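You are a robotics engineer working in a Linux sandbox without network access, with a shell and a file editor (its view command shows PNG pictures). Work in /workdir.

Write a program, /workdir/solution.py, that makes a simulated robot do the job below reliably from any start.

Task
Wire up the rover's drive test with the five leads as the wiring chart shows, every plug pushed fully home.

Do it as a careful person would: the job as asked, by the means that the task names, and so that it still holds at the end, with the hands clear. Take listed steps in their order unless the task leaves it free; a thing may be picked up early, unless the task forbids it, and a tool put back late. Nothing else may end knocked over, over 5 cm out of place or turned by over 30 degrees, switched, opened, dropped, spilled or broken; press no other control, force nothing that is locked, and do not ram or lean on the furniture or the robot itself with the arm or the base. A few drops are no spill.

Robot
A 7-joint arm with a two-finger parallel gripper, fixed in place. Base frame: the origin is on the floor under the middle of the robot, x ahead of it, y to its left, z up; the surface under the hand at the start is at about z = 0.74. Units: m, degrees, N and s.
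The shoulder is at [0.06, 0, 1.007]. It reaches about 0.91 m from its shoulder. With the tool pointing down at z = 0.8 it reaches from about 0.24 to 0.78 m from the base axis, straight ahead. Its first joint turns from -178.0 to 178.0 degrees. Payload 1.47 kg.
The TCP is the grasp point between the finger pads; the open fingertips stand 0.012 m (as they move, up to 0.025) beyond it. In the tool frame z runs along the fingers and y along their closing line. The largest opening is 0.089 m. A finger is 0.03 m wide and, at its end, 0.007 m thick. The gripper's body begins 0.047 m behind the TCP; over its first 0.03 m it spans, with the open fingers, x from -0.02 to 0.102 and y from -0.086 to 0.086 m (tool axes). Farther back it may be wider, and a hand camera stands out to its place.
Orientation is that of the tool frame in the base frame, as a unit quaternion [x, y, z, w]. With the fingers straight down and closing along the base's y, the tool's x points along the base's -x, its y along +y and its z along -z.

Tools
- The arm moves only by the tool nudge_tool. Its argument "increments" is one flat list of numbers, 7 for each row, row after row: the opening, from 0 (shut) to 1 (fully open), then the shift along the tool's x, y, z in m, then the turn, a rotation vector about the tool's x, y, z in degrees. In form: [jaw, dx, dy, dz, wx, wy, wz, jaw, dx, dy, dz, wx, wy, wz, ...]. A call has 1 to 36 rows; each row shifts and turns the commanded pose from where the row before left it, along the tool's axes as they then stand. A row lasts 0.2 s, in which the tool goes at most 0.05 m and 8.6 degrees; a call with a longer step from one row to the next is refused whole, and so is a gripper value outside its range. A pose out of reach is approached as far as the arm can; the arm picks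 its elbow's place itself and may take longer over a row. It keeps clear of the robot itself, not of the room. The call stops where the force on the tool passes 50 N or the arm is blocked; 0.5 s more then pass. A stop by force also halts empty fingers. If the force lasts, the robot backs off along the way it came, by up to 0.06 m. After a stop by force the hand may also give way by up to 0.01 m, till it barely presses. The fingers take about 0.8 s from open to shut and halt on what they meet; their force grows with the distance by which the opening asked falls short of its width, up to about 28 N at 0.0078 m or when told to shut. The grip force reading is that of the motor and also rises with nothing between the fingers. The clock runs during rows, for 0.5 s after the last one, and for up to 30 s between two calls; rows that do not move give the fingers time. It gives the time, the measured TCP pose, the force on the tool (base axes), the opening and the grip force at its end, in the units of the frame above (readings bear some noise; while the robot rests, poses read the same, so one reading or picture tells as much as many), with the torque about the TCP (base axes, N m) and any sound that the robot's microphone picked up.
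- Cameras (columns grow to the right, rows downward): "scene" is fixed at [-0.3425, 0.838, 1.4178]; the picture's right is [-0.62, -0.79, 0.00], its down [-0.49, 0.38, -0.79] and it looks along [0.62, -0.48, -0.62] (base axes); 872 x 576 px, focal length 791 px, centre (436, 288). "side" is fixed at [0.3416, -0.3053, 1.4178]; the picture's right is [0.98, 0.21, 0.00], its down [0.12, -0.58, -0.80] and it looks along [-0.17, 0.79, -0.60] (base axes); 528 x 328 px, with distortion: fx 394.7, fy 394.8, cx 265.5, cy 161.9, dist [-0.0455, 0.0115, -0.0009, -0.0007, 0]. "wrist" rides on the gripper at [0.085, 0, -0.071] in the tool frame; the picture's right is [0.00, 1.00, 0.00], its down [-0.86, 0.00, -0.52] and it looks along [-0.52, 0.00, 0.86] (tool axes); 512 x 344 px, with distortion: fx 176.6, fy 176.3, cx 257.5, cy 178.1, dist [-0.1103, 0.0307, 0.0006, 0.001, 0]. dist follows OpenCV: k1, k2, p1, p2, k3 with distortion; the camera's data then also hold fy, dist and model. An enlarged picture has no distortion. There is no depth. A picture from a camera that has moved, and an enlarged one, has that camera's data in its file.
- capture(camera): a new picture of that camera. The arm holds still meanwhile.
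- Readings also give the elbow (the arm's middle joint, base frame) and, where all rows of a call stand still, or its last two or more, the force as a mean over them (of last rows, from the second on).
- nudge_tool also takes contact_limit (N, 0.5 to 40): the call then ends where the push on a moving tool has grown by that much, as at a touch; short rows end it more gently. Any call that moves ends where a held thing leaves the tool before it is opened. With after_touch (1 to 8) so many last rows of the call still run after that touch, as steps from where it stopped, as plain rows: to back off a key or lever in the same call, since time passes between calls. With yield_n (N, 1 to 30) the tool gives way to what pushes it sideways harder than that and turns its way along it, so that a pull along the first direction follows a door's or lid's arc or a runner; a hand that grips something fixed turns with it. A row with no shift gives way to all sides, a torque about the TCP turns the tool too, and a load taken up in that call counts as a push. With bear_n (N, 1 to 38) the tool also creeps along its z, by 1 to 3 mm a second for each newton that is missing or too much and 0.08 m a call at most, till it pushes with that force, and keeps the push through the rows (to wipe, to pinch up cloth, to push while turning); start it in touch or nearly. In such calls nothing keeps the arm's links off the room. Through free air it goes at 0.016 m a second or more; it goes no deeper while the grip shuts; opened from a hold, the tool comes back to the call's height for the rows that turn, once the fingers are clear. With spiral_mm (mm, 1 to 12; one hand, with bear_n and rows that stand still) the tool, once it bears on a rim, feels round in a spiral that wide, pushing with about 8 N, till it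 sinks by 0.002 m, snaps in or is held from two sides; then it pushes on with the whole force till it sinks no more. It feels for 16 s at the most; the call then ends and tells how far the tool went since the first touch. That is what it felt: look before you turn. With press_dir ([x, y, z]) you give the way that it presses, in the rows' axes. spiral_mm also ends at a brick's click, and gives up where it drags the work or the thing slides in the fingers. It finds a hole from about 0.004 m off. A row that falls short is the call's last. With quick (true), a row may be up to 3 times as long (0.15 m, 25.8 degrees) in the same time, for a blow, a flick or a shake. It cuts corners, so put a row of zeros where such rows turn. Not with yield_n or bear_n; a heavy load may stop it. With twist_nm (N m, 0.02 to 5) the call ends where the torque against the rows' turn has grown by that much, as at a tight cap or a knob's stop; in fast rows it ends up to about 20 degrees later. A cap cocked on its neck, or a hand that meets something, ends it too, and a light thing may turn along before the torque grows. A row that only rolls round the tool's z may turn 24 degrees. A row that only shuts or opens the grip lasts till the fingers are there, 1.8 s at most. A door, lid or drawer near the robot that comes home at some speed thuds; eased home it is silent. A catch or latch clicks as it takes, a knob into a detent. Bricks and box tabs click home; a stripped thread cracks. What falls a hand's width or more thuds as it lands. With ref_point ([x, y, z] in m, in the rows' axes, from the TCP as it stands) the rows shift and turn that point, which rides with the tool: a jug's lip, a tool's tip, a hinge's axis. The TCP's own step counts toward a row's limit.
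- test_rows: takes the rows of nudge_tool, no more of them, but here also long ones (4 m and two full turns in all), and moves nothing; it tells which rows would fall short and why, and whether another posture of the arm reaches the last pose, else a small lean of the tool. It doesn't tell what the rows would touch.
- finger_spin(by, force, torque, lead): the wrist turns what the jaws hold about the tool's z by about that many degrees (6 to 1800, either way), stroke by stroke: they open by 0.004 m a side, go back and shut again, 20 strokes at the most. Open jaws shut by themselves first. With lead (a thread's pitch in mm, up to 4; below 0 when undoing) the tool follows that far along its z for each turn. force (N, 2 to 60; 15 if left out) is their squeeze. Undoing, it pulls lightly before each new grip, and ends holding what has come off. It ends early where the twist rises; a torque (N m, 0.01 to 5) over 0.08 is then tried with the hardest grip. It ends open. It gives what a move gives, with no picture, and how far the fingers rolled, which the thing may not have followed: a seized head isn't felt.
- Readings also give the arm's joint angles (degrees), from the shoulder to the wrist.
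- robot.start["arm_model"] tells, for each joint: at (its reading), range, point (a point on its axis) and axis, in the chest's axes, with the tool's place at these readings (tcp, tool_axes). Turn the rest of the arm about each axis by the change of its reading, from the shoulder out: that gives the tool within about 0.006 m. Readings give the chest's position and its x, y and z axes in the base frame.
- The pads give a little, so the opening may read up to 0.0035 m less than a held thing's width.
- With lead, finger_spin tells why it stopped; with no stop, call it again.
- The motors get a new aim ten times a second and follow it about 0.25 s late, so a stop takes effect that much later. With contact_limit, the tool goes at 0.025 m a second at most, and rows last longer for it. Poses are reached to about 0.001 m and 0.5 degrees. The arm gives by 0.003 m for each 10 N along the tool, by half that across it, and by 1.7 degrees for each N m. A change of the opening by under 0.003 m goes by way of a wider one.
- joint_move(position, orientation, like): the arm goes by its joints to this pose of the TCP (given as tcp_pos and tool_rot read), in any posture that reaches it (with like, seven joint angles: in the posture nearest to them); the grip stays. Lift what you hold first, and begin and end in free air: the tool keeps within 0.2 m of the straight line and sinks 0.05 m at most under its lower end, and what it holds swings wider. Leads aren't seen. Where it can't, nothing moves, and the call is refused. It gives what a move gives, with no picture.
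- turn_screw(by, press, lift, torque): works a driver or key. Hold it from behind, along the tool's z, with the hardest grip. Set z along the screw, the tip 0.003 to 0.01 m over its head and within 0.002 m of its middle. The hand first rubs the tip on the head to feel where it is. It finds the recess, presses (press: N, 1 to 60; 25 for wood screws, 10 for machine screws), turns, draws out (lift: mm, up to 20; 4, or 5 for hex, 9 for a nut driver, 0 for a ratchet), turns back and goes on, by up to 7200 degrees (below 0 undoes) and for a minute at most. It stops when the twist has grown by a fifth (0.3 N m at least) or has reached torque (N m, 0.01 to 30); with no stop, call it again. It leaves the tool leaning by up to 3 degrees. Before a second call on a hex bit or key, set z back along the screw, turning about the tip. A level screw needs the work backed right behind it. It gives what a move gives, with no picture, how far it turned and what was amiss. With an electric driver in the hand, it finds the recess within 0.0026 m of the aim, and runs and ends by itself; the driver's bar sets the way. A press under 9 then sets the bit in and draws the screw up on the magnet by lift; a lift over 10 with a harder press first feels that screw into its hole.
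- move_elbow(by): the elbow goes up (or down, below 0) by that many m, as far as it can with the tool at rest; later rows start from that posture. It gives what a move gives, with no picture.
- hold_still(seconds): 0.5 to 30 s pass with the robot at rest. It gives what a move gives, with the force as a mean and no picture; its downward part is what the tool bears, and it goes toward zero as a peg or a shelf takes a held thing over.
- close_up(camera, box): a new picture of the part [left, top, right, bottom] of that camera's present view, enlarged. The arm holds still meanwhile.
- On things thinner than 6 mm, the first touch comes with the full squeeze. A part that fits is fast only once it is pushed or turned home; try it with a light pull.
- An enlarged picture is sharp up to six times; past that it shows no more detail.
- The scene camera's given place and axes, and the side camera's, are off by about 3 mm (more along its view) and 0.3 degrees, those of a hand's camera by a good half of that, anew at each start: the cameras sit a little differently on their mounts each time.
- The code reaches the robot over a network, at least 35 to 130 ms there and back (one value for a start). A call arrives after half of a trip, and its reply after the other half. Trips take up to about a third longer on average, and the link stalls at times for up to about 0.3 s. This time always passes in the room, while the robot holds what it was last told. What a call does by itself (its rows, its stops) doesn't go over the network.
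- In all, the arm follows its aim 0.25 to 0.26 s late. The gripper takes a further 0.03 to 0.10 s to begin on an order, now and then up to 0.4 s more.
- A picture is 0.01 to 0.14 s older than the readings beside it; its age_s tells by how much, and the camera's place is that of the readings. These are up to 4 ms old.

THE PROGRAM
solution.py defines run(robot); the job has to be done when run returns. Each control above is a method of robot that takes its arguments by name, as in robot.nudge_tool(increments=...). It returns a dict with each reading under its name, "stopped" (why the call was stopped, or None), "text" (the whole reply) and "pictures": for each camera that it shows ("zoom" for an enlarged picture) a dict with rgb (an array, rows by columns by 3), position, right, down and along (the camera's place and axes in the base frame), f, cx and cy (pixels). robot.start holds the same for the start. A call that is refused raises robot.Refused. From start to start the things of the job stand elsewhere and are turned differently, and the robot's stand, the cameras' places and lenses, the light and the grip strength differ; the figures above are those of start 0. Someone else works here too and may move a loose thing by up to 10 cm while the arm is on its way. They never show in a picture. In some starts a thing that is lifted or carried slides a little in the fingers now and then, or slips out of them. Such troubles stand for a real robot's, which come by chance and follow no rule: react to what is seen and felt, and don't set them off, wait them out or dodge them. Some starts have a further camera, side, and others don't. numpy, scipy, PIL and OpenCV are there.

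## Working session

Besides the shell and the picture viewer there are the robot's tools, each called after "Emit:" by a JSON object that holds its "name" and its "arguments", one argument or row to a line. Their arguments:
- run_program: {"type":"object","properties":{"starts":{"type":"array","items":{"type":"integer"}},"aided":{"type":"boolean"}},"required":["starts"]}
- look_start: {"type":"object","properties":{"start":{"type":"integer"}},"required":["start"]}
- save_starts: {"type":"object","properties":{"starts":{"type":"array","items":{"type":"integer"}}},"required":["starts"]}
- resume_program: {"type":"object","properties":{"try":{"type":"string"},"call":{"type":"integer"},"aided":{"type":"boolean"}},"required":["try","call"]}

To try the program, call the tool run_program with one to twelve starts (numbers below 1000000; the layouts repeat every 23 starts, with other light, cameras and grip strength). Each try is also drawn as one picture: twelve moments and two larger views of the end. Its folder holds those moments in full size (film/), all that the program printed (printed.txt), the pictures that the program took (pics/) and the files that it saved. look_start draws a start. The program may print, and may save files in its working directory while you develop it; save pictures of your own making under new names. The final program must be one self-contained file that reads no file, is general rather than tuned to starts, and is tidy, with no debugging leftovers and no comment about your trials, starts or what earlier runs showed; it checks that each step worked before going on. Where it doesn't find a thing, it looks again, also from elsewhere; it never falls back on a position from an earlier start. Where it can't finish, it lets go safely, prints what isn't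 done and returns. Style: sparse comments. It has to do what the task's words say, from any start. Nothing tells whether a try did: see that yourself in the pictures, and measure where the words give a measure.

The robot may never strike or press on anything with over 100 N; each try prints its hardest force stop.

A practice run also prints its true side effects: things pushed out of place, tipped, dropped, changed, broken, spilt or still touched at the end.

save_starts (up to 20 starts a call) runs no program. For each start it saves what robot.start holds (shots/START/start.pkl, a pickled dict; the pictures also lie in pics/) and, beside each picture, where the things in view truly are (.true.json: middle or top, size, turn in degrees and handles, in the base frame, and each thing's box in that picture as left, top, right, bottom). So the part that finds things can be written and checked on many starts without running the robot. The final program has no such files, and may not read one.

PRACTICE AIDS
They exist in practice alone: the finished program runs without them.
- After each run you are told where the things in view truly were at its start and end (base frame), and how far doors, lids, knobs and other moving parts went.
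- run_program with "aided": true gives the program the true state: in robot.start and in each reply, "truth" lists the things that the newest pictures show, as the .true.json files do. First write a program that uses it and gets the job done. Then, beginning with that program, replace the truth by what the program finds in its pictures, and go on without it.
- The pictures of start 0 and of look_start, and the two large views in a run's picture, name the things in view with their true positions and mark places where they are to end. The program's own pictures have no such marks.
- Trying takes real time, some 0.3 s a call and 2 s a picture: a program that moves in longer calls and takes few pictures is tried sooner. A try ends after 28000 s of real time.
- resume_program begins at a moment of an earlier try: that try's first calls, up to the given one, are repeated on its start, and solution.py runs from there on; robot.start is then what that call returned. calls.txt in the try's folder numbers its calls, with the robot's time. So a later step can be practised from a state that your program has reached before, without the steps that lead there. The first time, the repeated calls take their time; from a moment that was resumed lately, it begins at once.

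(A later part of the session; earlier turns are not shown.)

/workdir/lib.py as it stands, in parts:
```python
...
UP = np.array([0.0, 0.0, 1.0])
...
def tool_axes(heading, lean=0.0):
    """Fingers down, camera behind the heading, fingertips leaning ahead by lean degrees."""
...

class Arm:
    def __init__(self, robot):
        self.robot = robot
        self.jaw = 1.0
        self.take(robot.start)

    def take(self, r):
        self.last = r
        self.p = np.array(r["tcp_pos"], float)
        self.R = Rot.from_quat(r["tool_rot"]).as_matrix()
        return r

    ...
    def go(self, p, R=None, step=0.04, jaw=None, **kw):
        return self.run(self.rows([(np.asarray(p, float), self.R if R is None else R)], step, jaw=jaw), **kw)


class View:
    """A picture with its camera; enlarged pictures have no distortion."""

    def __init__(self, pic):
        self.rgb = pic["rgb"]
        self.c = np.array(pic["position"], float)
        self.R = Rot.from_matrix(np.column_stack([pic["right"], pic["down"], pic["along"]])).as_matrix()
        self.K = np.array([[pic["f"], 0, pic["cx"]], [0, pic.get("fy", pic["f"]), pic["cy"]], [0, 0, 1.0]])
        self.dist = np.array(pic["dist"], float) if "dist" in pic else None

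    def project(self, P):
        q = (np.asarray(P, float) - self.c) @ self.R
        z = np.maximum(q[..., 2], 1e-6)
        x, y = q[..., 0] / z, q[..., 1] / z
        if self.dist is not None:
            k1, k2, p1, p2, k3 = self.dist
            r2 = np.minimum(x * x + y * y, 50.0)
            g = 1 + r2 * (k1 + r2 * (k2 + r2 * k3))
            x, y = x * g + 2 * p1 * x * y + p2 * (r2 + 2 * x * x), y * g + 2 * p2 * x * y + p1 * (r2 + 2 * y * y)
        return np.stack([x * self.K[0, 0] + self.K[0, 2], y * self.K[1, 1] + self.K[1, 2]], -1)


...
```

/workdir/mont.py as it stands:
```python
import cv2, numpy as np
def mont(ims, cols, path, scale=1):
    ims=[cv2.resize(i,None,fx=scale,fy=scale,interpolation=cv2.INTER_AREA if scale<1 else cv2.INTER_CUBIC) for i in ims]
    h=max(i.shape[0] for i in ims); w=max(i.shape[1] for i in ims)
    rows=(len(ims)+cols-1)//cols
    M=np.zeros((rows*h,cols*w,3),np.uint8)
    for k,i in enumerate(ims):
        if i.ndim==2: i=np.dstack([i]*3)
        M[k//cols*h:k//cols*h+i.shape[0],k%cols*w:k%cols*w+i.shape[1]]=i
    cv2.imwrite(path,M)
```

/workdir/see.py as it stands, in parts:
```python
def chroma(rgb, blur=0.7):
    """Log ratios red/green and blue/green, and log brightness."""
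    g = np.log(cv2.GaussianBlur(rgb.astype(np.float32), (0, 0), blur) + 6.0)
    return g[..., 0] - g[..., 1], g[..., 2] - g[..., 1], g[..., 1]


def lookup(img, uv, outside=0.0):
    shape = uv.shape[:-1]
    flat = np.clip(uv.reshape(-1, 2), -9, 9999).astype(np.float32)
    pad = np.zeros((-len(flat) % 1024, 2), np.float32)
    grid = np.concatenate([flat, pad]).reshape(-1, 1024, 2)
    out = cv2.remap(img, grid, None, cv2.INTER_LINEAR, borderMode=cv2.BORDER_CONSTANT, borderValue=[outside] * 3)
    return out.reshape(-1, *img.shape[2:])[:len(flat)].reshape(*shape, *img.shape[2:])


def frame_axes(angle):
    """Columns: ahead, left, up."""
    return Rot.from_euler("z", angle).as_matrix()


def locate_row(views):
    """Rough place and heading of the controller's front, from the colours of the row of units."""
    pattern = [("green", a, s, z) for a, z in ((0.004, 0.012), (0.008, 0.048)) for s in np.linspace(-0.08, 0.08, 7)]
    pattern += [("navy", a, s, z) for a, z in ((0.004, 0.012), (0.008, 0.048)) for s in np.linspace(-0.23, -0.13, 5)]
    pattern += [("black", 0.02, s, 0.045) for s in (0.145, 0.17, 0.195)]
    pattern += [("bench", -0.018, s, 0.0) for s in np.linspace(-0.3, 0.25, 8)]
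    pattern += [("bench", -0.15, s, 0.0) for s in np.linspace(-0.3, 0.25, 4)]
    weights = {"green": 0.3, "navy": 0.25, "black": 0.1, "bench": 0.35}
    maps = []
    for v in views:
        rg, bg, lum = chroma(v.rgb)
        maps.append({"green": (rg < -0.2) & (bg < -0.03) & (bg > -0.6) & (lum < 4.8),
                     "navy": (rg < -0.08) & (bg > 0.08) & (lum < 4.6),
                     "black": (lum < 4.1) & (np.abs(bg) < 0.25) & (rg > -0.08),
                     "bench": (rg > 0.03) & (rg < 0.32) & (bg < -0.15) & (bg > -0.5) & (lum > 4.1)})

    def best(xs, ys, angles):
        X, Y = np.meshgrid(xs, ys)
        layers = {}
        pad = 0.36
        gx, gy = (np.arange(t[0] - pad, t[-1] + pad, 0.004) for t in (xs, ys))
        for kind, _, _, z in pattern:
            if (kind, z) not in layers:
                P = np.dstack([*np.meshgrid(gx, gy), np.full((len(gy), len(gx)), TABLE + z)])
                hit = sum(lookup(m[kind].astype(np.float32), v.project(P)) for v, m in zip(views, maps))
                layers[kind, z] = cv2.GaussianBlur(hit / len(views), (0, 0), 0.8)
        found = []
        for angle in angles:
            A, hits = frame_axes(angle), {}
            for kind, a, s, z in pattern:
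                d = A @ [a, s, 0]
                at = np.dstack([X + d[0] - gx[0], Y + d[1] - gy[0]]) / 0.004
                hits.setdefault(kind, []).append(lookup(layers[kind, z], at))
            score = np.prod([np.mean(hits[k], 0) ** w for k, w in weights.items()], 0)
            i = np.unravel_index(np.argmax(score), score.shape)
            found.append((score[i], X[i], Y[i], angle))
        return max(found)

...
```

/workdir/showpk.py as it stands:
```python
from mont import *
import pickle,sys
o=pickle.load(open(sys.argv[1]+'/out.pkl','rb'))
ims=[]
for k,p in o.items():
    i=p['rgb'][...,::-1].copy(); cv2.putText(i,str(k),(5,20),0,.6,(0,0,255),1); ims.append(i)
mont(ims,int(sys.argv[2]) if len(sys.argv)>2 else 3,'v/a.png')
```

View /workdir/v/a.png

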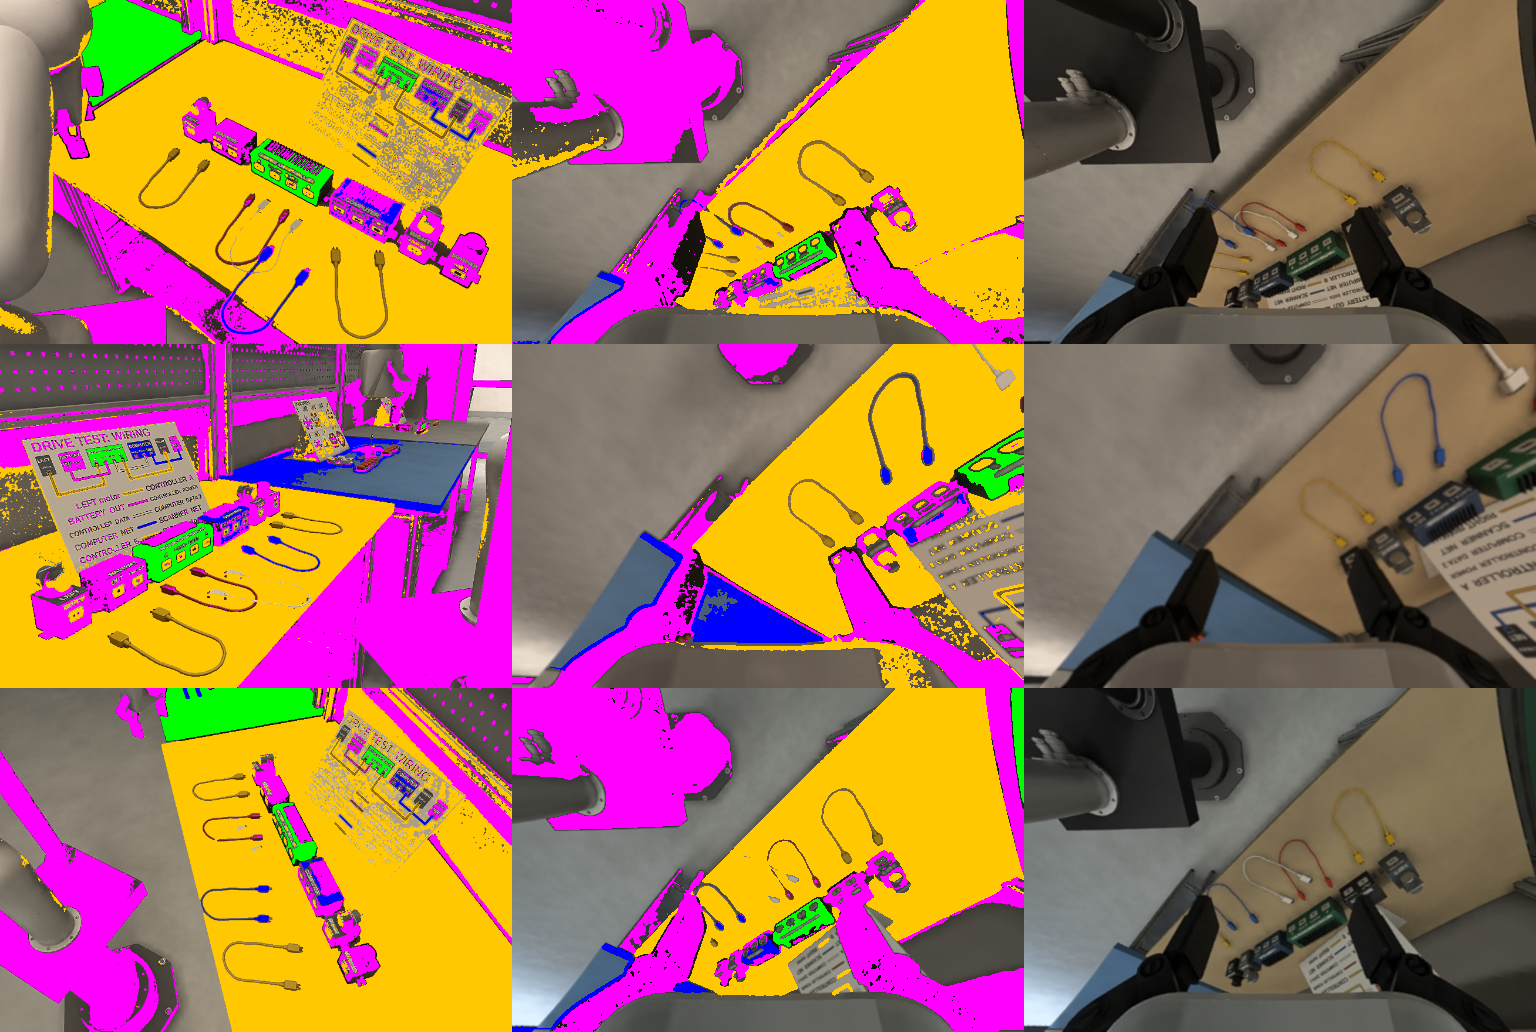

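```bash
cd /workdir; python3 - <<'E'
s=open('see.py').read()
s=s.replace('''def lookup(''','''def bench_tint(rgb):
    """The chroma of the bench top in a picture: the reference for all other colours."""
    rg, bg, lum = (m[::2, ::2] for m in chroma(rgb))
    tan = (rg > 0.02) & (rg < 0.35) & (bg - rg < -0.3) & (bg > -0.55) & (lum > 4.2)
    if tan.mean() < 0.03:
        return None
    return np.array([np.median(m[tan]) for m in (rg, bg, lum)])


def lookup(''')
a=s.index('        rg, bg, lum = chroma(v.rgb)\n'); b=s.index('    def best(')
s=s[:a]+'''        tint = bench_tint(v.rgb)
        tint = (0.16, -0.28, 4.8) if tint is None else tint
        rg, bg, lum = (m - t for m, t in zip(chroma(v.rgb), tint))
        maps.append({"green": (rg < -0.36) & (bg < 0.26) & (bg > -0.3) & (lum < 0.0),
                     "navy": (rg < -0.17) & (bg > 0.28) & (bg - rg > 0.52) & (lum < -0.3),
                     "black": (lum < -0.7) & (bg > 0.0) & (rg > -0.25),
                     "bench": (np.abs(rg) < 0.1) & (np.abs(bg) < 0.1) & (lum > -0.6)})

'''+s[b:]
open('see.py','w').write(s)
E
cat base.py see.py > lib.py
python3 - <<'E'
from lib import *
import pickle,json
out={}
for s in range(26):
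    d=pickle.load(open(f'shots/{s}/start.pkl','rb'))
    V={c:View(p) for c,p in d['pictures'].items()}
    t=time.time()
    r=locate_row([V['scene'],V['wrist']])
    r2=locate_row([V['scene']])
    r3=locate_row(list(V.values()))
    print(s,*[f"| {q[0]:.2f} {q[1][:2].round(3)} {np.degrees(q[2]):.1f}" for q in (r,r2,r3)],round(time.time()-t,1))
E
```

```text
0 | 0.72 [0.328 0.534] 45.5 | 0.83 [0.33 0.53] 45.5 | 0.73 [0.306 0.524] 47.0 2.5
1 | 0.80 [0.482 0.42 ] 46.0 | 0.83 [0.482 0.42 ] 46.0 | 0.81 [0.482 0.42 ] 46.0 2.9
2 | 0.73 [0.44  0.546] 45.5 | 0.82 [0.442 0.546] 45.5 | 0.64 [0.444 0.546] 45.0 3.1
3 | 0.64 [0.382 0.584] 49.0 | 0.84 [0.386 0.582] 49.0 | 0.68 [0.384 0.594] 46.0 3.5
4 | 0.79 [0.382 0.518] 46.0 | 0.93 [0.398 0.506] 45.0 | 0.72 [0.39  0.546] 45.5 3.3
5 | 0.79 [0.448 0.452] 46.0 | 0.87 [0.438 0.45 ] 46.0 | 0.74 [0.452 0.454] 45.5 2.8
6 | 0.67 [0.482 0.412] 46.5 | 0.84 [0.48  0.414] 46.0 | 0.62 [0.502 0.418] 44.5 2.7
7 | 0.75 [0.478 0.488] 46.0 | 0.88 [0.476 0.486] 46.0 | 0.72 [0.482 0.488] 46.5 2.9
8 | 0.69 [0.428 0.402] 45.0 | 0.93 [0.418 0.386] 45.5 | 0.66 [0.43  0.398] 46.5 2.9
9 | 0.72 [0.372 0.594] 46.0 | 0.83 [0.39  0.606] 45.0 | 0.70 [0.374 0.594] 46.5 3.0
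10 | 0.74 [0.38  0.524] 46.0 | 0.83 [0.38  0.524] 46.5 | 0.68 [0.378 0.526] 46.5 2.8
11 | 0.86 [0.448 0.45 ] 46.0 | 0.91 [0.44  0.428] 46.5 | 0.71 [0.448 0.45 ] 46.5 2.7
12 | 0.64 [0.416 0.484] 48.0 | 0.88 [0.404 0.506] 43.0 | 0.57 [0.418 0.484] 48.0 2.5
13 | 0.83 [0.45  0.456] 45.5 | 0.81 [0.448 0.46 ] 45.5 | 0.70 [0.452 0.454] 46.0 2.6
14 | 0.71 [0.412 0.484] 46.5 | 0.88 [0.408 0.486] 45.5 | 0.71 [0.436 0.496] 45.5 2.7
15 | 0.78 [0.424 0.54 ] 46.0 | 0.94 [0.42  0.544] 46.0 | 0.70 [0.43 0.54] 46.0 2.7
16 | 0.60 [0.526 0.488] 46.5 | 0.77 [0.512 0.5  ] 46.0 | 0.60 [0.522 0.488] 45.5 2.7
17 | 0.75 [0.414 0.488] 46.5 | 0.82 [0.412 0.49 ] 46.5 | 0.78 [0.412 0.49 ] 46.0 2.7
18 | 0.66 [0.496 0.442] 45.5 | 0.77 [0.49  0.448] 45.5 | 0.63 [0.494 0.442] 45.5 2.6
19 | 0.66 [0.522 0.45 ] 47.0 | 0.80 [0.522 0.45 ] 46.5 | 0.67 [0.522 0.45 ] 46.5 2.7
20 | 0.61 [0.374 0.596] 45.0 | 0.82 [0.382 0.614] 45.5 | 0.58 [0.372 0.602] 45.5 1.8
21 | 0.75 [0.46 0.51] 45.0 | 0.83 [0.462 0.516] 45.5 | 0.72 [0.46  0.514] 46.5 1.9
22 | 0.72 [0.396 0.578] 46.5 | 0.81 [0.394 0.566] 49.5 | 0.74 [0.376 0.598] 46.0 2.0
23 | 0.75 [0.326 0.528] 45.0 | 0.78 [0.324 0.526] 45.0 | 0.69 [0.324 0.532] 45.0 2.4
24 | 0.74 [0.48  0.422] 46.0 | 0.77 [0.474 0.426] 45.0 | 0.72 [0.482 0.424] 46.0 1.9
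25 | 0.75 [0.46 0.51] 46.5 | 0.81 [0.46  0.512] 46.5 | 0.72 [0.46  0.508] 46.5 1.9
```

```bash
cd /workdir; cat > kin.py <<'E'


class Kinematics:
    def __init__(self, start):
        m = start["arm_model"]
        self.at, self.range = np.array(m["at"]), np.array(m["range"])
        self.point, self.axis = np.array(m["point"]) + start["chest position"], np.array(m["axis"])
        self.tcp = np.array(start["tcp_pos"])
        self.axes = Rot.from_quat(start["tool_rot"]).as_matrix()

    def forward(self, q):
        p, R = self.tcp, self.axes
        turns = Rot.from_rotvec(self.axis * np.radians(q - self.at)[:, None]).as_matrix()
        for c, T in zip(self.point[::-1], turns[::-1]):
            p, R = c + T @ (p - c), T @ R
        return p, R

    def solve(self, p, R, like, margin=8.0):
        """The posture nearest to like that reaches a pose, and by how much (mm or degrees) it misses."""
        def miss(q):
            fp, fR = self.forward(q)
            return np.r_[(fp - p) * 1000, Rot.from_matrix(R.T @ fR).as_rotvec(degrees=True) * 2, (q - like) * 0.02]
        lo, hi = self.range[:, 0] + margin, self.range[:, 1] - margin
        fit = least_squares(miss, np.clip(like, lo + 1, hi - 1), bounds=(lo, hi), max_nfev=40)
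        return fit.x, np.abs(fit.fun[:6]).max()
E
cat base.py kin.py see.py > lib.py
python3 - <<'E'
from lib import *
import pickle,json
np.set_printoptions(suppress=True,linewidth=200)
for s,c in [(0,(.32,.525)),(9,(.385,.6)),(6,(.48,.414)),(16,(.515,.5)),(8,(.42,.39)),(19,(.522,.45))]:
    d=pickle.load(open(f'shots/{s}/start.pkl','rb'))
    K=Kinematics(d)
    A=frame_axes(np.radians(45.5)); o=np.array([*c,.74])
    for l in (0.27,0.05,-0.05,-0.2,-0.38):
        p=o+A@[-0.018,l,0.045]
        az=np.degrees(np.arctan2(p[1],p[0]-.06))
        txt=f'{s} l={l} r={np.hypot(p[1],p[0]-.06):.3f} delta={az-45.5:.0f}'
        for br in (-1,1):
            like=np.array([az,30,0,105,0,45,az-45.5+180*br])
            q,e=K.solve(p,tool_axes(A[:,0]),like,3)
            txt+=f' | {q.round()} {e:.1f}'
        print(txt)
E
```

```text
0 l=0.27 r=0.704 delta=40 | [  86.   62.   -0.   52.    0.   66. -140.] 0.0 | [124.  82. -81.  72.  90.  78. 172.] 26.5
0 l=0.05 r=0.587 delta=23 | [  69.   35.   -0.   99.    0.   46. -157.] 0.0 | [115.  56. -61.  95.  55.  63. 172.] 0.1
0 l=-0.05 r=0.555 delta=14 | [  59.   30.   -0.  108.   -0.   42. -166.] 0.0 | [ 96.  38. -41. 106.  33.  48. 172.] 0.0
0 l=-0.2 r=0.539 delta=-2 | [  25.   29.   20.  112.  -14.   42. -172.] 0.0 | [ 55.  28. -13. 112.   9.  41. 172.] 0.0
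0 l=-0.38 r=0.574 delta=-20 | [ -18.   48.   53.  100.  -46.   56. -172.] 0.1 | [ 25.  33.  -0. 103.  -0.  44. 160.] 0.0
9 l=0.27 r=0.786 delta=36 | [  81.   79.   -0.   23.    0.   66. -144.] 19.2 | [107.  83. -75.  52.  90.  69. 172.] 30.2
9 l=0.05 r=0.681 delta=21 | [  66.   55.    0.   65.   -0.   60. -159.] 0.0 | [101.  87. -89.  62.  87.  90. 172.] 1.9
9 l=-0.05 r=0.653 delta=12 | [  58.   48.    0.   77.    0.   55. -168.] 0.0 | [ 86.  57. -43.  75.  40.  63. 172.] 0.1
9 l=-0.2 r=0.638 delta=-1 | [  31.   46.   18.   83.  -16.   54. -172.] 0.0 | [ 55.  46. -14.  83.  12.  53. 172.] 0.0
9 l=-0.38 r=0.666 delta=-17 | [  -4.   68.   60.   69.  -57.   73. -172.] 0.1 | [ 29.  51.   0.  72.   0.  57. 163.] 0.0
6 l=0.27 r=0.628 delta=25 | [  70.   43.   -0.   86.   -0.   51. -156.] 0.0 | [114.  72. -73.  82.  69.  77. 172.] 0.2
6 l=0.05 r=0.573 delta=4 | [  43.   33.    8.  103.   -6.   44. -172.] 0.0 | [ 70.  35. -23. 103.  19.  46. 172.] 0.0
6 l=-0.05 r=0.575 delta=-6 | [  16.   37.   27.  102.  -22.   47. -172.] 0.0 | [ 43.  33.  -4. 103.   3.  44. 172.] 0.0
6 l=-0.2 r=0.609 delta=-20 | [ -15.   56.   56.   89.  -51.   63. -172.] 0.1 | [ 25.  39.  -0.  93.  -0.  48. 160.] 0.0
6 l=-0.38 r=0.692 delta=-34 | [ -27.   84.   85.   71.  -90.   83. -172.] 18.9 | [ 11.  58.   0.  60.  -0.  63. 146.] 0.0
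16 l=0.27 r=0.721 delta=24 | [  70.   71.    0.   35.   -0.   74. -156.] 0.1 | [100.  86. -86.  56.  89.  85. 172.] 12.4
16 l=0.05 r=0.662 delta=7 | [  50.   50.    3.   74.   -3.   56. -172.] 0.0 | [ 72.  54. -31.  73.  29.  61. 172.] 0.0
16 l=-0.05 r=0.658 delta=-2 | [  29.   51.   21.   75.  -19.   58. -172.] 0.0 | [ 52.  50. -12.  75.  11.  56. 172.] 0.0
16 l=-0.2 r=0.680 delta=-15 | [   1.   70.   59.   62.  -57.   75. -172.] 0.1 | [ 31.  54.   0.  66.  -0.  60. 165.] 0.0
16 l=-0.38 r=0.747 delta=-28 | [ -11.   85.   82.   54.  -90.   79. -172.] 19.8 | [ 17.  78.  -0.  23.   0.  74. 152.] 7.5
8 l=0.27 r=0.587 delta=29 | [  75.   35.    0.   99.    0.   46. -151.] 0.0 | [127.  71. -76.  94.  71.  76. 172.] 0.2
8 l=0.05 r=0.517 delta=7 | [  52.   24.    1.  118.   -1.   38. -172.] 0.0 | [ 83.  28. -31. 117.  22.  41. 172.] 0.0
8 l=-0.05 r=0.514 delta=-4 | [  18.   26.   25.  118.  -17.   39. -172.] 0.0 | [ 51.  24.  -9. 118.   6.  38. 172.] 0.0
8 l=-0.2 r=0.544 delta=-20 | [ -20.   42.   52.  108.  -43.   51. -172.] 0.0 | [ 26.  28.  -0. 111.   0.  41. 160.] 0.0
8 l=-0.38 r=0.628 delta=-35 | [ -38.   86.   89.   86.  -90.   89. -172.] 11.4 | [ 10.  43.  -0.  86.   0.  51. 145.] 0.0
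19 l=0.27 r=0.677 delta=22 | [  68.   53.    0.   67.   -0.   59. -158.] 0.0 | [104.  87. -90.  65.  88.  90. 172.] 2.9
19 l=0.05 r=0.628 delta=3 | [  42.   43.    9.   86.   -8.   51. -172.] 0.0 | [ 66.  45. -22.  86.  20.  53. 172.] 0.0
19 l=-0.05 r=0.630 delta=-6 | [  19.   47.   27.   85.  -24.   54. -172.] 0.0 | [ 43.  43.  -4.  86.   4.  51. 172.] 0.0
19 l=-0.2 r=0.662 delta=-19 | [  -9.   71.   66.   70.  -63.   76. -172.] 0.2 | [ 27.  50.   0.  74.  -0.  57. 161.] 0.0
19 l=-0.38 r=0.740 delta=-32 | [ -17.   84.   81.   59.  -90.   78. -172.] 22.8 | [ 13.  78.  -0.  23.   0.  76. 148.] 5.1
```

```bash
cd /workdir
cat base.py kin.py see.py > solution.py; cat >> solution.py <<'E'

import pickle
def zoom(a, pts, margin=1.0):
    cp = a.p + a.R @ [0.085, 0, -0.071]
    pic = dict(a.robot.start["pictures"]["wrist"])
    M = a.R @ np.array([[0, 1, 0], [-0.856, 0, -0.517], [-0.517, 0, 0.856]]).T
    pic.update(position=cp, right=M[:, 0], down=M[:, 1], along=M[:, 2])
    u = View(pic).project(np.array(pts))
    lo, hi = u.min(0), u.max(0)
    box = [int(max(lo[0], 0)), int(max(lo[1], 0)), int(min(hi[0] + 1, 512)), int(min(hi[1] + 1, 344))]
    r = a.robot.close_up(camera="wrist", box=box)
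    p = dict(r["pictures"]["zoom"]); p["tcp"] = a.p.copy(); p["rot"] = a.R.copy()
    return p
def run(robot):
    a = Arm(robot); K = Kinematics(robot.start)
    _, o, ang = locate_row([View(robot.start["pictures"][c]) for c in ("scene", "wrist")])
    A = frame_axes(ang); h = A[:, 0]
    out = {}
    def stance(p, R, br):
        az = np.degrees(np.arctan2(p[1], p[0] - .06)); hd = np.degrees(np.arctan2(R[0, 1] * -1, R[1, 1]))
        q, e = K.solve(p, R, np.array([az, 15, 0, 110, 0, 55, az - hd + 180 * br]))
        r = a.take(robot.joint_move(position=list(p), orientation=list(Rot.from_matrix(R).as_quat()), like=list(q)))
        print(q.round(), round(e, 1), r["joint angles"], r["clock"], r["stopped"])
    stance(o + A @ [-0.15, 0.05, 0.22], tool_axes(h), -1)
    out["over"] = zoom(a, [o + A @ [x, y, 0] for x in (-0.3, 0.05) for y in (-0.45, 0.4)])
    _, o, ang = locate_row([View(out["over"])])
    print(o, np.degrees(ang)); A = frame_axes(ang); h = A[:, 0]
    for k, y0 in enumerate((0.25, 0, -0.25)):
        out[f"top{k}"] = zoom(a, [o + A @ [x, y0 + y, 0] for x in (-0.22, 0.0) for y in (-0.15, 0.15)])
    def look(name, l, half, back, up, lean, yaw=0):
        R = tool_axes(frame_axes(ang + np.radians(yaw))[:, 0], lean)
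        cam = o + A @ [-back, l, up]
        r = a.go(cam - R @ [0.085, 0, -0.071], R)
        print(name, r["joint angles"], ((r["tcp_pos"] - (cam - R @ [0.085, 0, -0.071])) * 1000).round(1), r["stopped"])
        out[name] = zoom(a, [o + A @ [0, l + y, z] for z in (0, 0.06) for y in (-half, half)])
    look("c_hi", 0.0, 0.09, 0.15, 0.22, 0)
    look("c_lo", 0.0, 0.09, 0.18, 0.12, 15)
    look("b_lo", 0.16, 0.05, 0.18, 0.12, 15)
    look("l_lo", 0.255, 0.04, 0.18, 0.12, 15)
    look("l_hi", 0.255, 0.04, 0.15, 0.22, 10)
    look("b_hi", 0.16, 0.05, 0.15, 0.22, 0)
    look("c_yaw", 0.0, 0.09, 0.18, 0.16, 5, -25)
    a.go(o + A @ [-0.15, -0.0, 0.22], tool_axes(h))
    stance(o + A @ [-0.15, -0.17, 0.22], tool_axes(h), 1)
    look("p_hi", -0.175, 0.07, 0.15, 0.22, 0)
    look("p_lo", -0.175, 0.07, 0.18, 0.12, 15)
    look("r_lo", -0.295, 0.04, 0.18, 0.12, 15)
    look("s_lo", -0.375, 0.04, 0.18, 0.12, 15)
    look("s_hi", -0.375, 0.04, 0.15, 0.22, 10)
    look("r_hi", -0.295, 0.04, 0.15, 0.22, 0)
    look("p_yaw", -0.175, 0.07, 0.18, 0.16, 5, 25)
    rows = a.rows([(o + A @ [-0.05, 0.3, 0.15], tool_axes(h))], 1, 90)
    print(robot.test_rows(increments=[float(v) for r in rows for v in r]))
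    out["over"]["frame"] = (o, ang)
    pickle.dump(out, open("out.pkl", "wb"))
E
```

```text
(no output)
```

Emit:
{"name": "run_program", "arguments": {
  "starts": [9]
}}

```text
start 9: the program ran to its end; ended at 37 s after 36 calls; force stops 0; side effects: none; picture: runs/005_start9/film.png
truly, at the start (base frame, m): yellow motor lead middle [0.113, 0.635, 0.743]; yellow motor plug middle [0.143, 0.742, 0.746], turned -41.0 degrees; yellow motor plug middle [0.214, 0.686, 0.746], turned -39.0 degrees; red power lead middle [0.135, 0.525, 0.743]; red power plug middle [0.21, 0.604, 0.746], turned -68.0 degrees; red power plug middle [0.246, 0.535, 0.746], turned -63.0 degrees; white data lead middle [0.301, 0.454, 0.743]; white data plug middle [0.348, 0.555, 0.746], turned -49.0 degrees; white data plug middle [0.408, 0.488, 0.746], turned -49.0 degrees; blue network lead middle [0.322, 0.278, 0.742]; blue network plug middle [0.36, 0.386, 0.746], turned -43.0 degrees; blue network plug middle [0.426, 0.324, 0.747], turned -42.0 degrees; yellow motor lead middle [0.416, 0.349, 0.743]; yellow motor plug middle [0.456, 0.454, 0.746], turned -44.0 degrees; yellow motor plug middle [0.52, 0.391, 0.746], turned -44.0 degrees
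truly, at the end (base frame, m): yellow motor lead middle [0.113, 0.635, 0.743]; yellow motor plug middle [0.143, 0.742, 0.746], turned -41.0 degrees; yellow motor plug middle [0.214, 0.686, 0.746], turned -39.0 degrees; red power lead middle [0.135, 0.525, 0.743]; red power plug middle [0.21, 0.604, 0.746], turned -68.0 degrees; red power plug middle [0.246, 0.535, 0.746], turned -63.0 degrees; white data lead middle [0.301, 0.454, 0.743]; white data plug middle [0.348, 0.555, 0.746], turned -49.0 degrees; white data plug middle [0.408, 0.488, 0.746], turned -49.0 degrees; blue network lead middle [0.322, 0.278, 0.742]; blue network plug middle [0.36, 0.386, 0.746], turned -43.0 degrees; blue network plug middle [0.426, 0.324, 0.747], turned -42.0 degrees; yellow motor lead middle [0.416, 0.349, 0.743]; yellow motor plug middle [0.456, 0.454, 0.746], turned -44.0 degrees; yellow motor plug middle [0.52, 0.391, 0.746], turned -44.0 degrees; wiring chart middle [0.487, 0.812, 0.873], turned -45.0 degrees
[  72.   15.    0.   99.    0.   66. -154.] 0.0 [71.8, 15.6, -0.2, 98.4, 0.3, 66.3, -154.7] 2.7 None
[0.378 0.594 0.74 ] 46.0
c_hi [66.4, 31.0, -3.7, 87.5, 2.0, 61.4, -163.6] [-0.4 -0.8  1. ] None
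c_lo [70.0, 27.8, -5.5, 111.6, -5.1, 26.8, -156.0] [ 0.1  0.6 -1.5] None
b_lo [83.7, 38.9, -6.0, 92.0, -8.0, 36.7, -140.8] [ 2.8 -1.8  2. ] None
l_lo [90.2, 51.5, -6.4, 69.9, -6.2, 47.6, -135.6] [-0.2 -0.  -0.3] None
l_hi [85.6, 59.9, -2.9, 38.1, -4.0, 74.0, -140.9] [-1.9  1.2 -0. ] None
b_hi [76.3, 48.7, 0.5, 58.0, -0.4, 73.3, -149.2] [0.8 3.8 0.4] None
c_yaw [69.6, 24.9, -8.5, 108.2, 0.8, 43.2, -139.7] [-2.5 -2.  -2.4] None
[116.  19. -75. 110.  20.  66. 167.] 0.1 [116.0, 19.4, -75.6, 110.3, 20.5, 66.2, 166.6] 25.8 None
p_hi [90.6, 39.7, -56.5, 93.5, 35.2, 66.7, 159.5] [-1.9  1.9 -0.6] None
p_lo [95.5, 35.0, -50.8, 116.7, 49.9, 32.9, 147.0] [ 0.2 -1.2  0.5] None
r_lo [79.2, 36.2, -48.4, 112.7, 51.7, 36.2, 132.8] [3.1 0.  0.1] None
s_lo [69.9, 39.5, -48.8, 107.7, 53.7, 40.9, 125.3] [-2.5  0.6 -0.1] None
s_hi [69.3, 38.4, -54.5, 93.0, 40.8, 58.7, 137.3] [ 0.2 -0.5  1.6] None
r_hi [76.6, 41.1, -55.5, 90.6, 36.0, 67.5, 147.6] [ 1.5 -0.5  0.5] None
p_yaw [96.0, 32.3, -50.9, 110.6, 35.9, 48.7, 135.1] [-0.8 -0.5  1.1] None
{'stopped': None, 'text': 'would fall short: row 1 (row 1: joint 7 at its end (1 is at the shoulder); short by 0.141 m and 9.0 degrees; no clear posture reaches the last pose from here; it does with the tool turned by [30.0, 0.0, 0.0] degrees about the base axes)', 'would fall short': 'row 1 (row 1: joint 7 at its end (1 is at the shoulder); short by 0.141 m and 9.0 degrees; no clear posture reaches the last pose from here; it does with the tool turned by [30.0, 0.0, 0.0] degrees about the base axes)', 'pictures': {}}
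```

```bash
cd /workdir; python3 showpk.py $(ls -d runs/* | tail -1) 4
```

```text
(no output)
```

View /workdir/v/a.png

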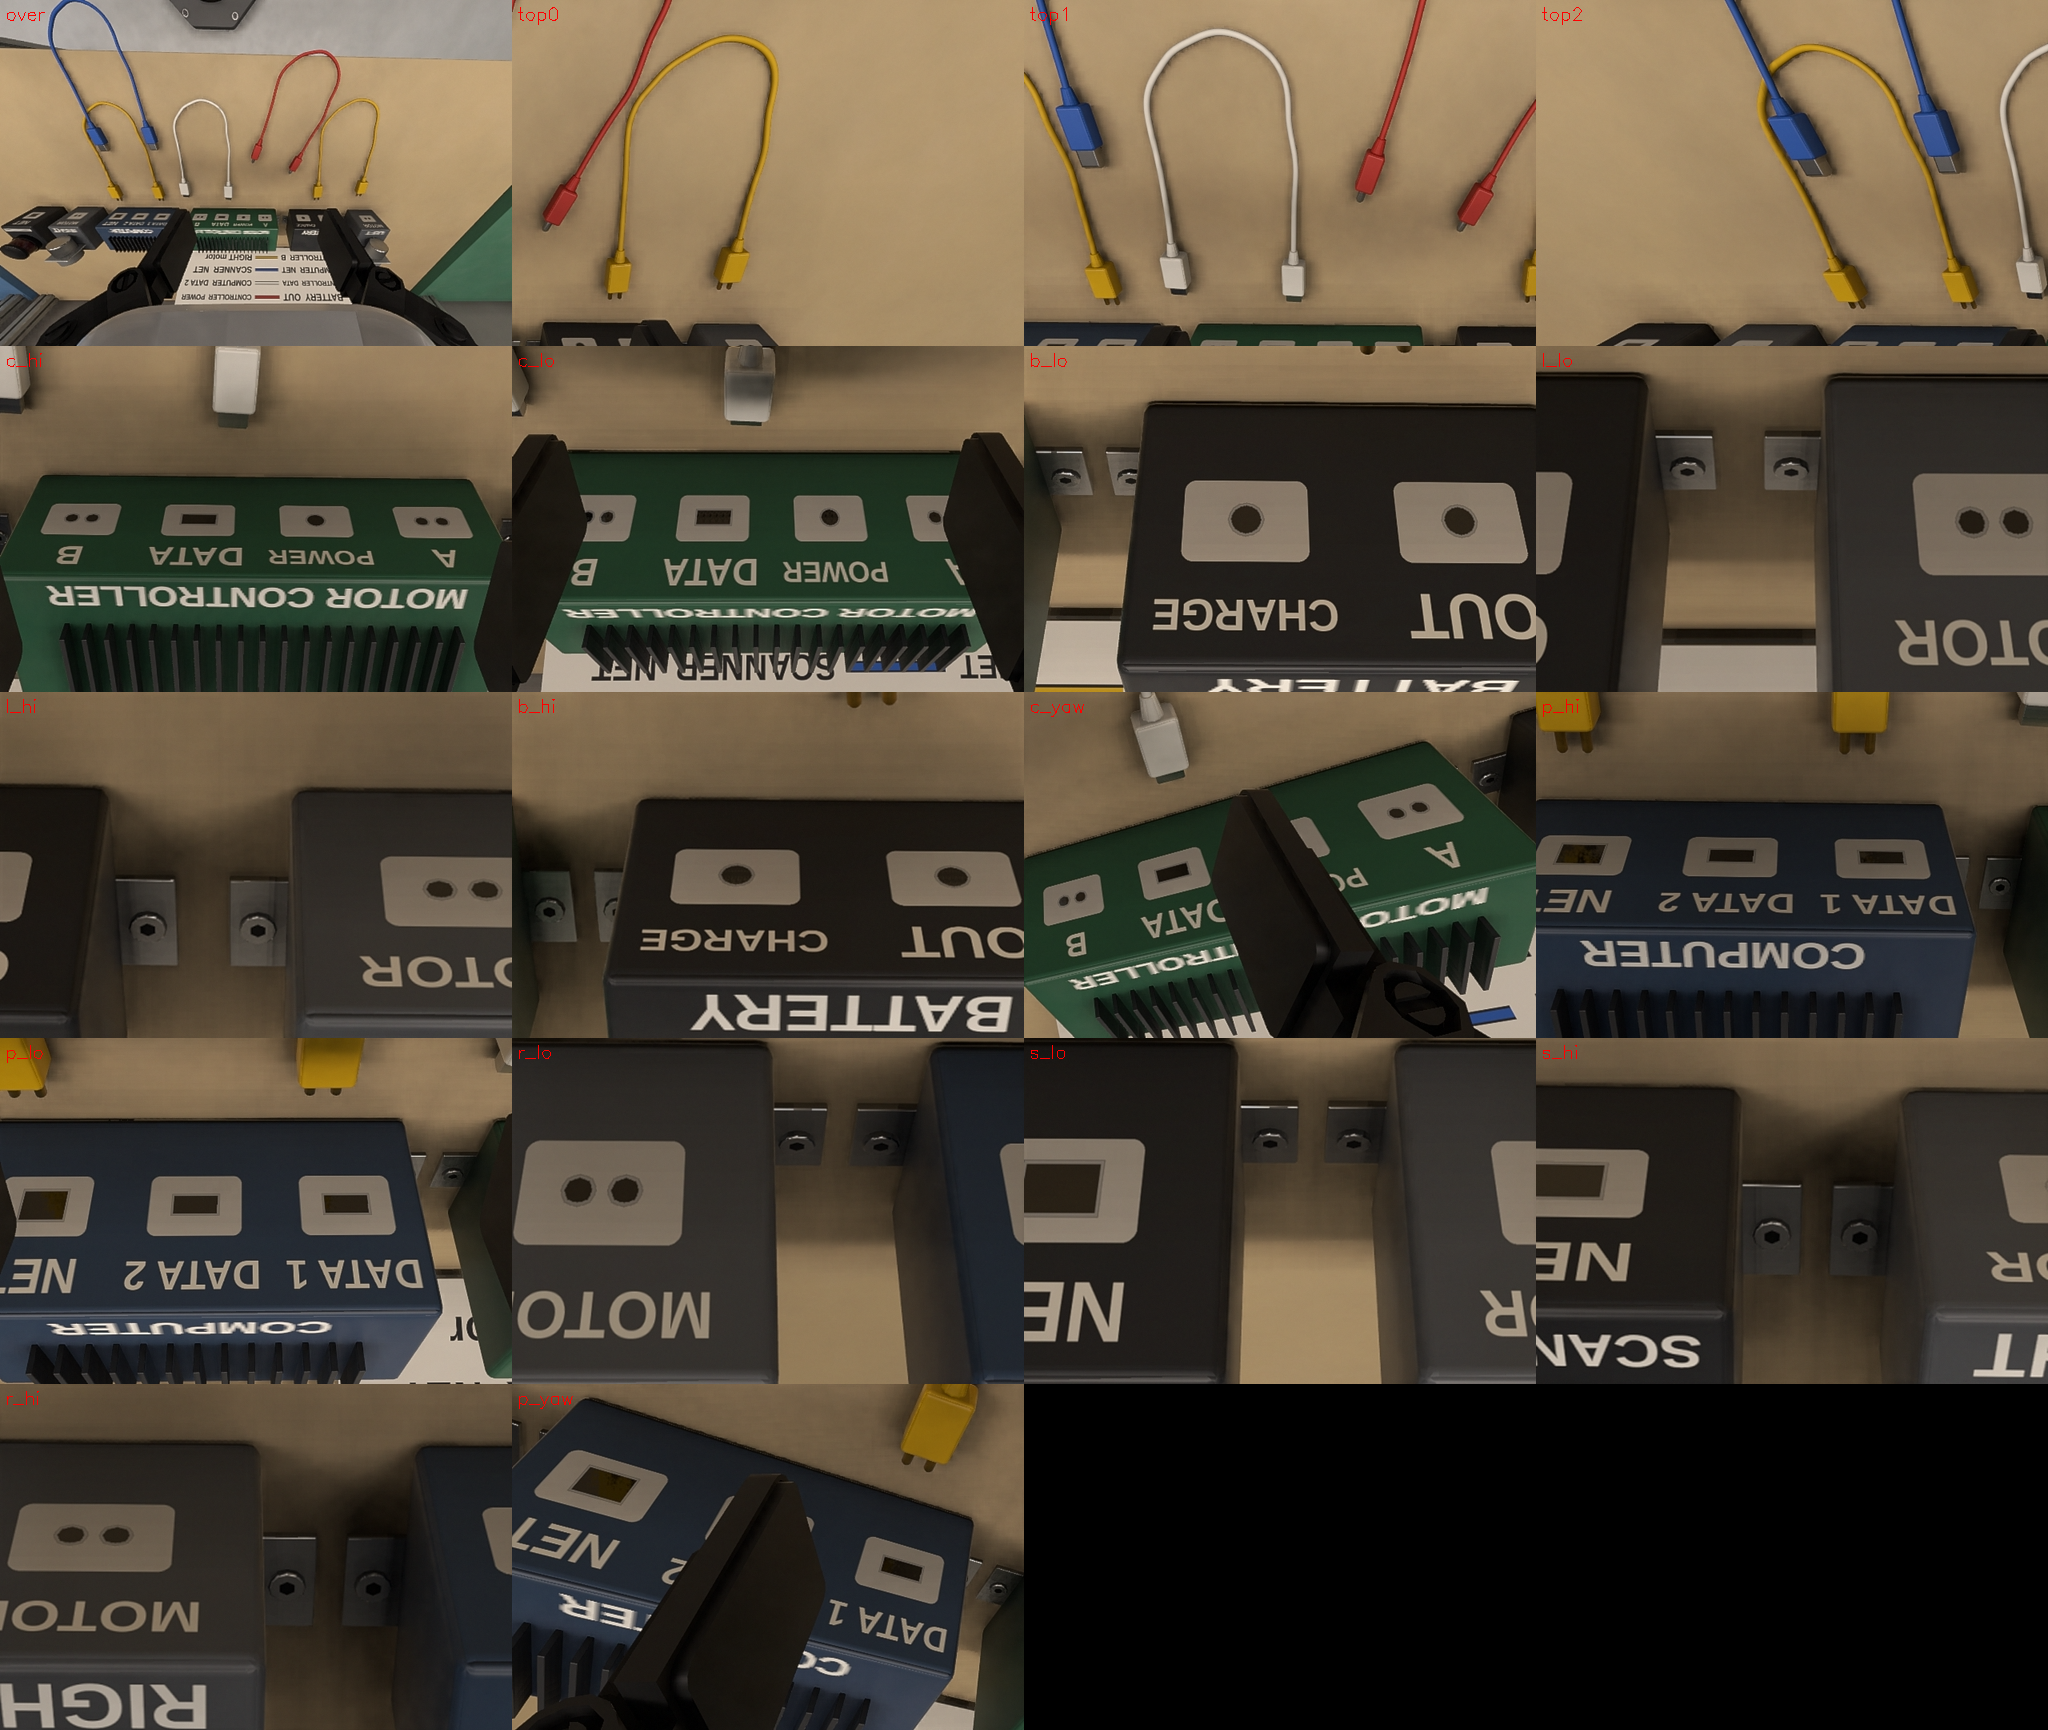

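```bash
cd /workdir; cat > plates.py <<'E'


def rectify(view, origin, u, v, us, vs):
    """The picture laid on the plane through origin along u (columns) and v (rows)."""
    P = origin + us[None, :, None] * u + vs[:, None, None] * v
    uv = view.project(P).astype(np.float32)
    h, w = view.rgb.shape[:2]
    seen = (uv[..., 0] > 1) & (uv[..., 0] < w - 2) & (uv[..., 1] > 1) & (uv[..., 1] < h - 2)
    seen &= (P - view.c) @ view.R[:, 2] > 0.01
    return cv2.remap(view.rgb, uv, None, cv2.INTER_CUBIC, borderMode=cv2.BORDER_REPLICATE), seen


def edge_offsets(profiles):
    """Where each row of samples falls most steeply, in samples from its middle, and how steeply."""
    g = profiles[:, :-1] - profiles[:, 1:]
    k = g.argmax(1)
    w = np.clip(g - 0.4 * g.max(1, keepdims=True), 0, None) * (np.abs(np.arange(g.shape[1]) - k[:, None]) <= 6)
    return (w @ np.arange(g.shape[1])) / (w.sum(1) + 1e-9) + 0.5 - g.shape[1] / 2, g.max(1)


def find_plates(view, origin, angle):
    """Socket plates on the units' fronts: kind of hole, and the four corners as directions in the camera."""
    A, res = frame_axes(angle), 0.0002
    mid = (view.c - origin) @ A[:, 1]
    ss, zs = mid + np.arange(-0.2, 0.2, res), np.arange(-0.01, 0.07, res)
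    img, seen = rectify(view, origin, A[:, 1], UP, ss, zs)
    grey = cv2.GaussianBlur(img.astype(np.float32).mean(2), (0, 0), 1.0)
    boxes = []
    for level in 30 * 1.12 ** np.arange(16):
        outlines, tree = cv2.findContours(((grey > level) & seen).astype(np.uint8), cv2.RETR_CCOMP, cv2.CHAIN_APPROX_NONE)
        for i, c in enumerate(outlines):
            x, y, w, h = cv2.boundingRect(c)
            if tree[0, i, 3] >= 0 or tree[0, i, 2] < 0 or not (0.022 < w * res < 0.031 and 0.016 < h * res < 0.024):
                continue
            if cv2.contourArea(c) > 0.85 * w * h and seen[max(y - 6, 0):y + h + 6, max(x - 6, 0):x + w + 6].all():
                if all(abs(x - b[0]) > 30 for b in boxes):
                    boxes.append((x, y, w, h))
    plates = []
    for x, y, w, h in boxes:
        centre, lines, rough = np.array([x + (w - 1) / 2, y + (h - 1) / 2]), [], 0
        for n, reach, span in (((1, 0), w, h), ((0, 1), h, w), ((-1, 0), w, h), ((0, -1), h, w)):
            n = np.array(n, float)
            t = np.array([-n[1], n[0]])
            along = np.arange(-span / 2 + 18, span / 2 - 18)
            at = centre + along[:, None, None] * t + (reach / 2 - 2 + np.arange(-12, 13))[None, :, None] * n
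            off = edge_offsets(lookup(grey, at))[0] + reach / 2 - 2
            slope, dist = np.polyfit(along, off, 1)
            rough = max(rough, np.std(off - dist - slope * along))
            lines.append((n - slope * t, dist))
        if rough > 1.0:
            continue
        corners = np.array([centre + np.linalg.solve([a[0], b[0]], [a[1], b[1]]) for a, b in zip(lines, lines[1:] + lines[:1])])
        P = origin + (ss[0] + corners[:, :1] * res) * A[:, 1] + (zs[0] + corners[:, 1:] * res) * UP
        inner = grey[y + 12:y + h - 12, x + 15:x + w - 15]
        dark = inner < 0.5 * (np.percentile(inner, 85) + np.percentile(inner, 3))
        rows, cols = np.nonzero(dark)
        wide, high = (np.subtract(*np.percentile(k, [99, 1])) * res for k in (cols, rows))
        solid = dark[:, int(cols.mean()) - 1:int(cols.mean()) + 2].mean(1).sum() * res
        kind = "power" if wide < 0.008 else "motor" if solid < 0.002 else "net" if high > 0.007 else "data"
        q = (P - view.c) @ view.R
        plates.append({"kind": kind, "rays": q / np.linalg.norm(q, axis=1, keepdims=True), "view": view,
                       "at": (P.mean(0) - origin) @ A, "hole": (wide, high), "size": np.abs(corners[0] - corners[2]) * res})
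    return plates
E
python3 - <<'E'
s=open('/workdir/base.py').read()
a=s.index('class Arm:'); b=s.index('class View:')
s=s[:a]+s[b:]
open('/workdir/base.py','w').write(s)
E
cat base.py kin.py see.py plates.py > lib.py
python3 - <<'E'
from lib import *
import pickle
np.set_printoptions(suppress=True,linewidth=200,precision=2)
o=pickle.load(open('runs/005_start9/out.pkl','rb'))
org,ang=o['over']['frame']
for k,p in o.items():
    if k.startswith('top'): continue
    t=time.time()
    for q in sorted(find_plates(View(p),org,ang),key=lambda q:-q['at'][1]):
        print(k,q['kind'],q['at']*1000,np.array(q['hole'])*1000,q['size']*1000)
print(time.time()-t)
E
```

```text
over net [  0.   150.28  33.56] [15.4  12.37] [27.68 19.51]
over motor [-0.   69.47 33.64] [12.8  5.6] [28.7  19.15]
over net [-0.   24.01 32.83] [13.86 12.8 ] [28.56 18.64]
over motor [ -0.   -68.12  31.65] [13.2  6.4] [28.61 19.56]
c_hi motor [-0.   69.02 34.45] [11.8  4.2] [27.5  19.09]
c_hi power [-0.   23.97 33.88] [6.18 6.2 ] [27.74 19.41]
c_hi data [  0.   -21.45  33.28] [13.2  5.6] [28.02 19.44]
c_hi motor [ -0.   -67.27  32.69] [12.2  4.4] [28.29 19.52]
c_lo power [ 0.   24.54 31.96] [6.2 6. ] [27.78 19.  ]
c_lo data [ -0.   -20.91  31.8 ] [13.   5.6] [28.06 19.16]
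b_lo power [  0.   152.76  33.24] [6. 6.] [27.56 18.89]
b_hi power [  0.   152.89  36.88] [6.2 6. ] [27.33 18.94]
c_yaw motor [-0.   69.53 32.01] [12.    4.32] [27.67 19.2 ]
c_yaw data [ -0.   -21.4   31.58] [13.2  5.6] [28.17 19.37]
c_yaw motor [ -0.   -67.39  31.36] [12.4  4.2] [28.45 19.43]
p_hi data [  -0.   -147.     31.08] [13.   5.8] [28.21 19.53]
p_hi data [  -0.   -193.19   30.41] [13.2  5.8] [28.39 19.82]
p_lo data [   0.   -146.84   30.79] [13.   5.6] [28.24 19.48]
p_lo data [   0.   -193.03   30.69] [13.2  5.8] [28.42 19.43]
p_yaw data [   0.   -148.     31.37] [13.15  5.6 ] [28.19 19.45]
p_yaw net [   0.   -240.48   30.71] [13.2  9. ] [28.64 19.58]
0.13042783737182617
```

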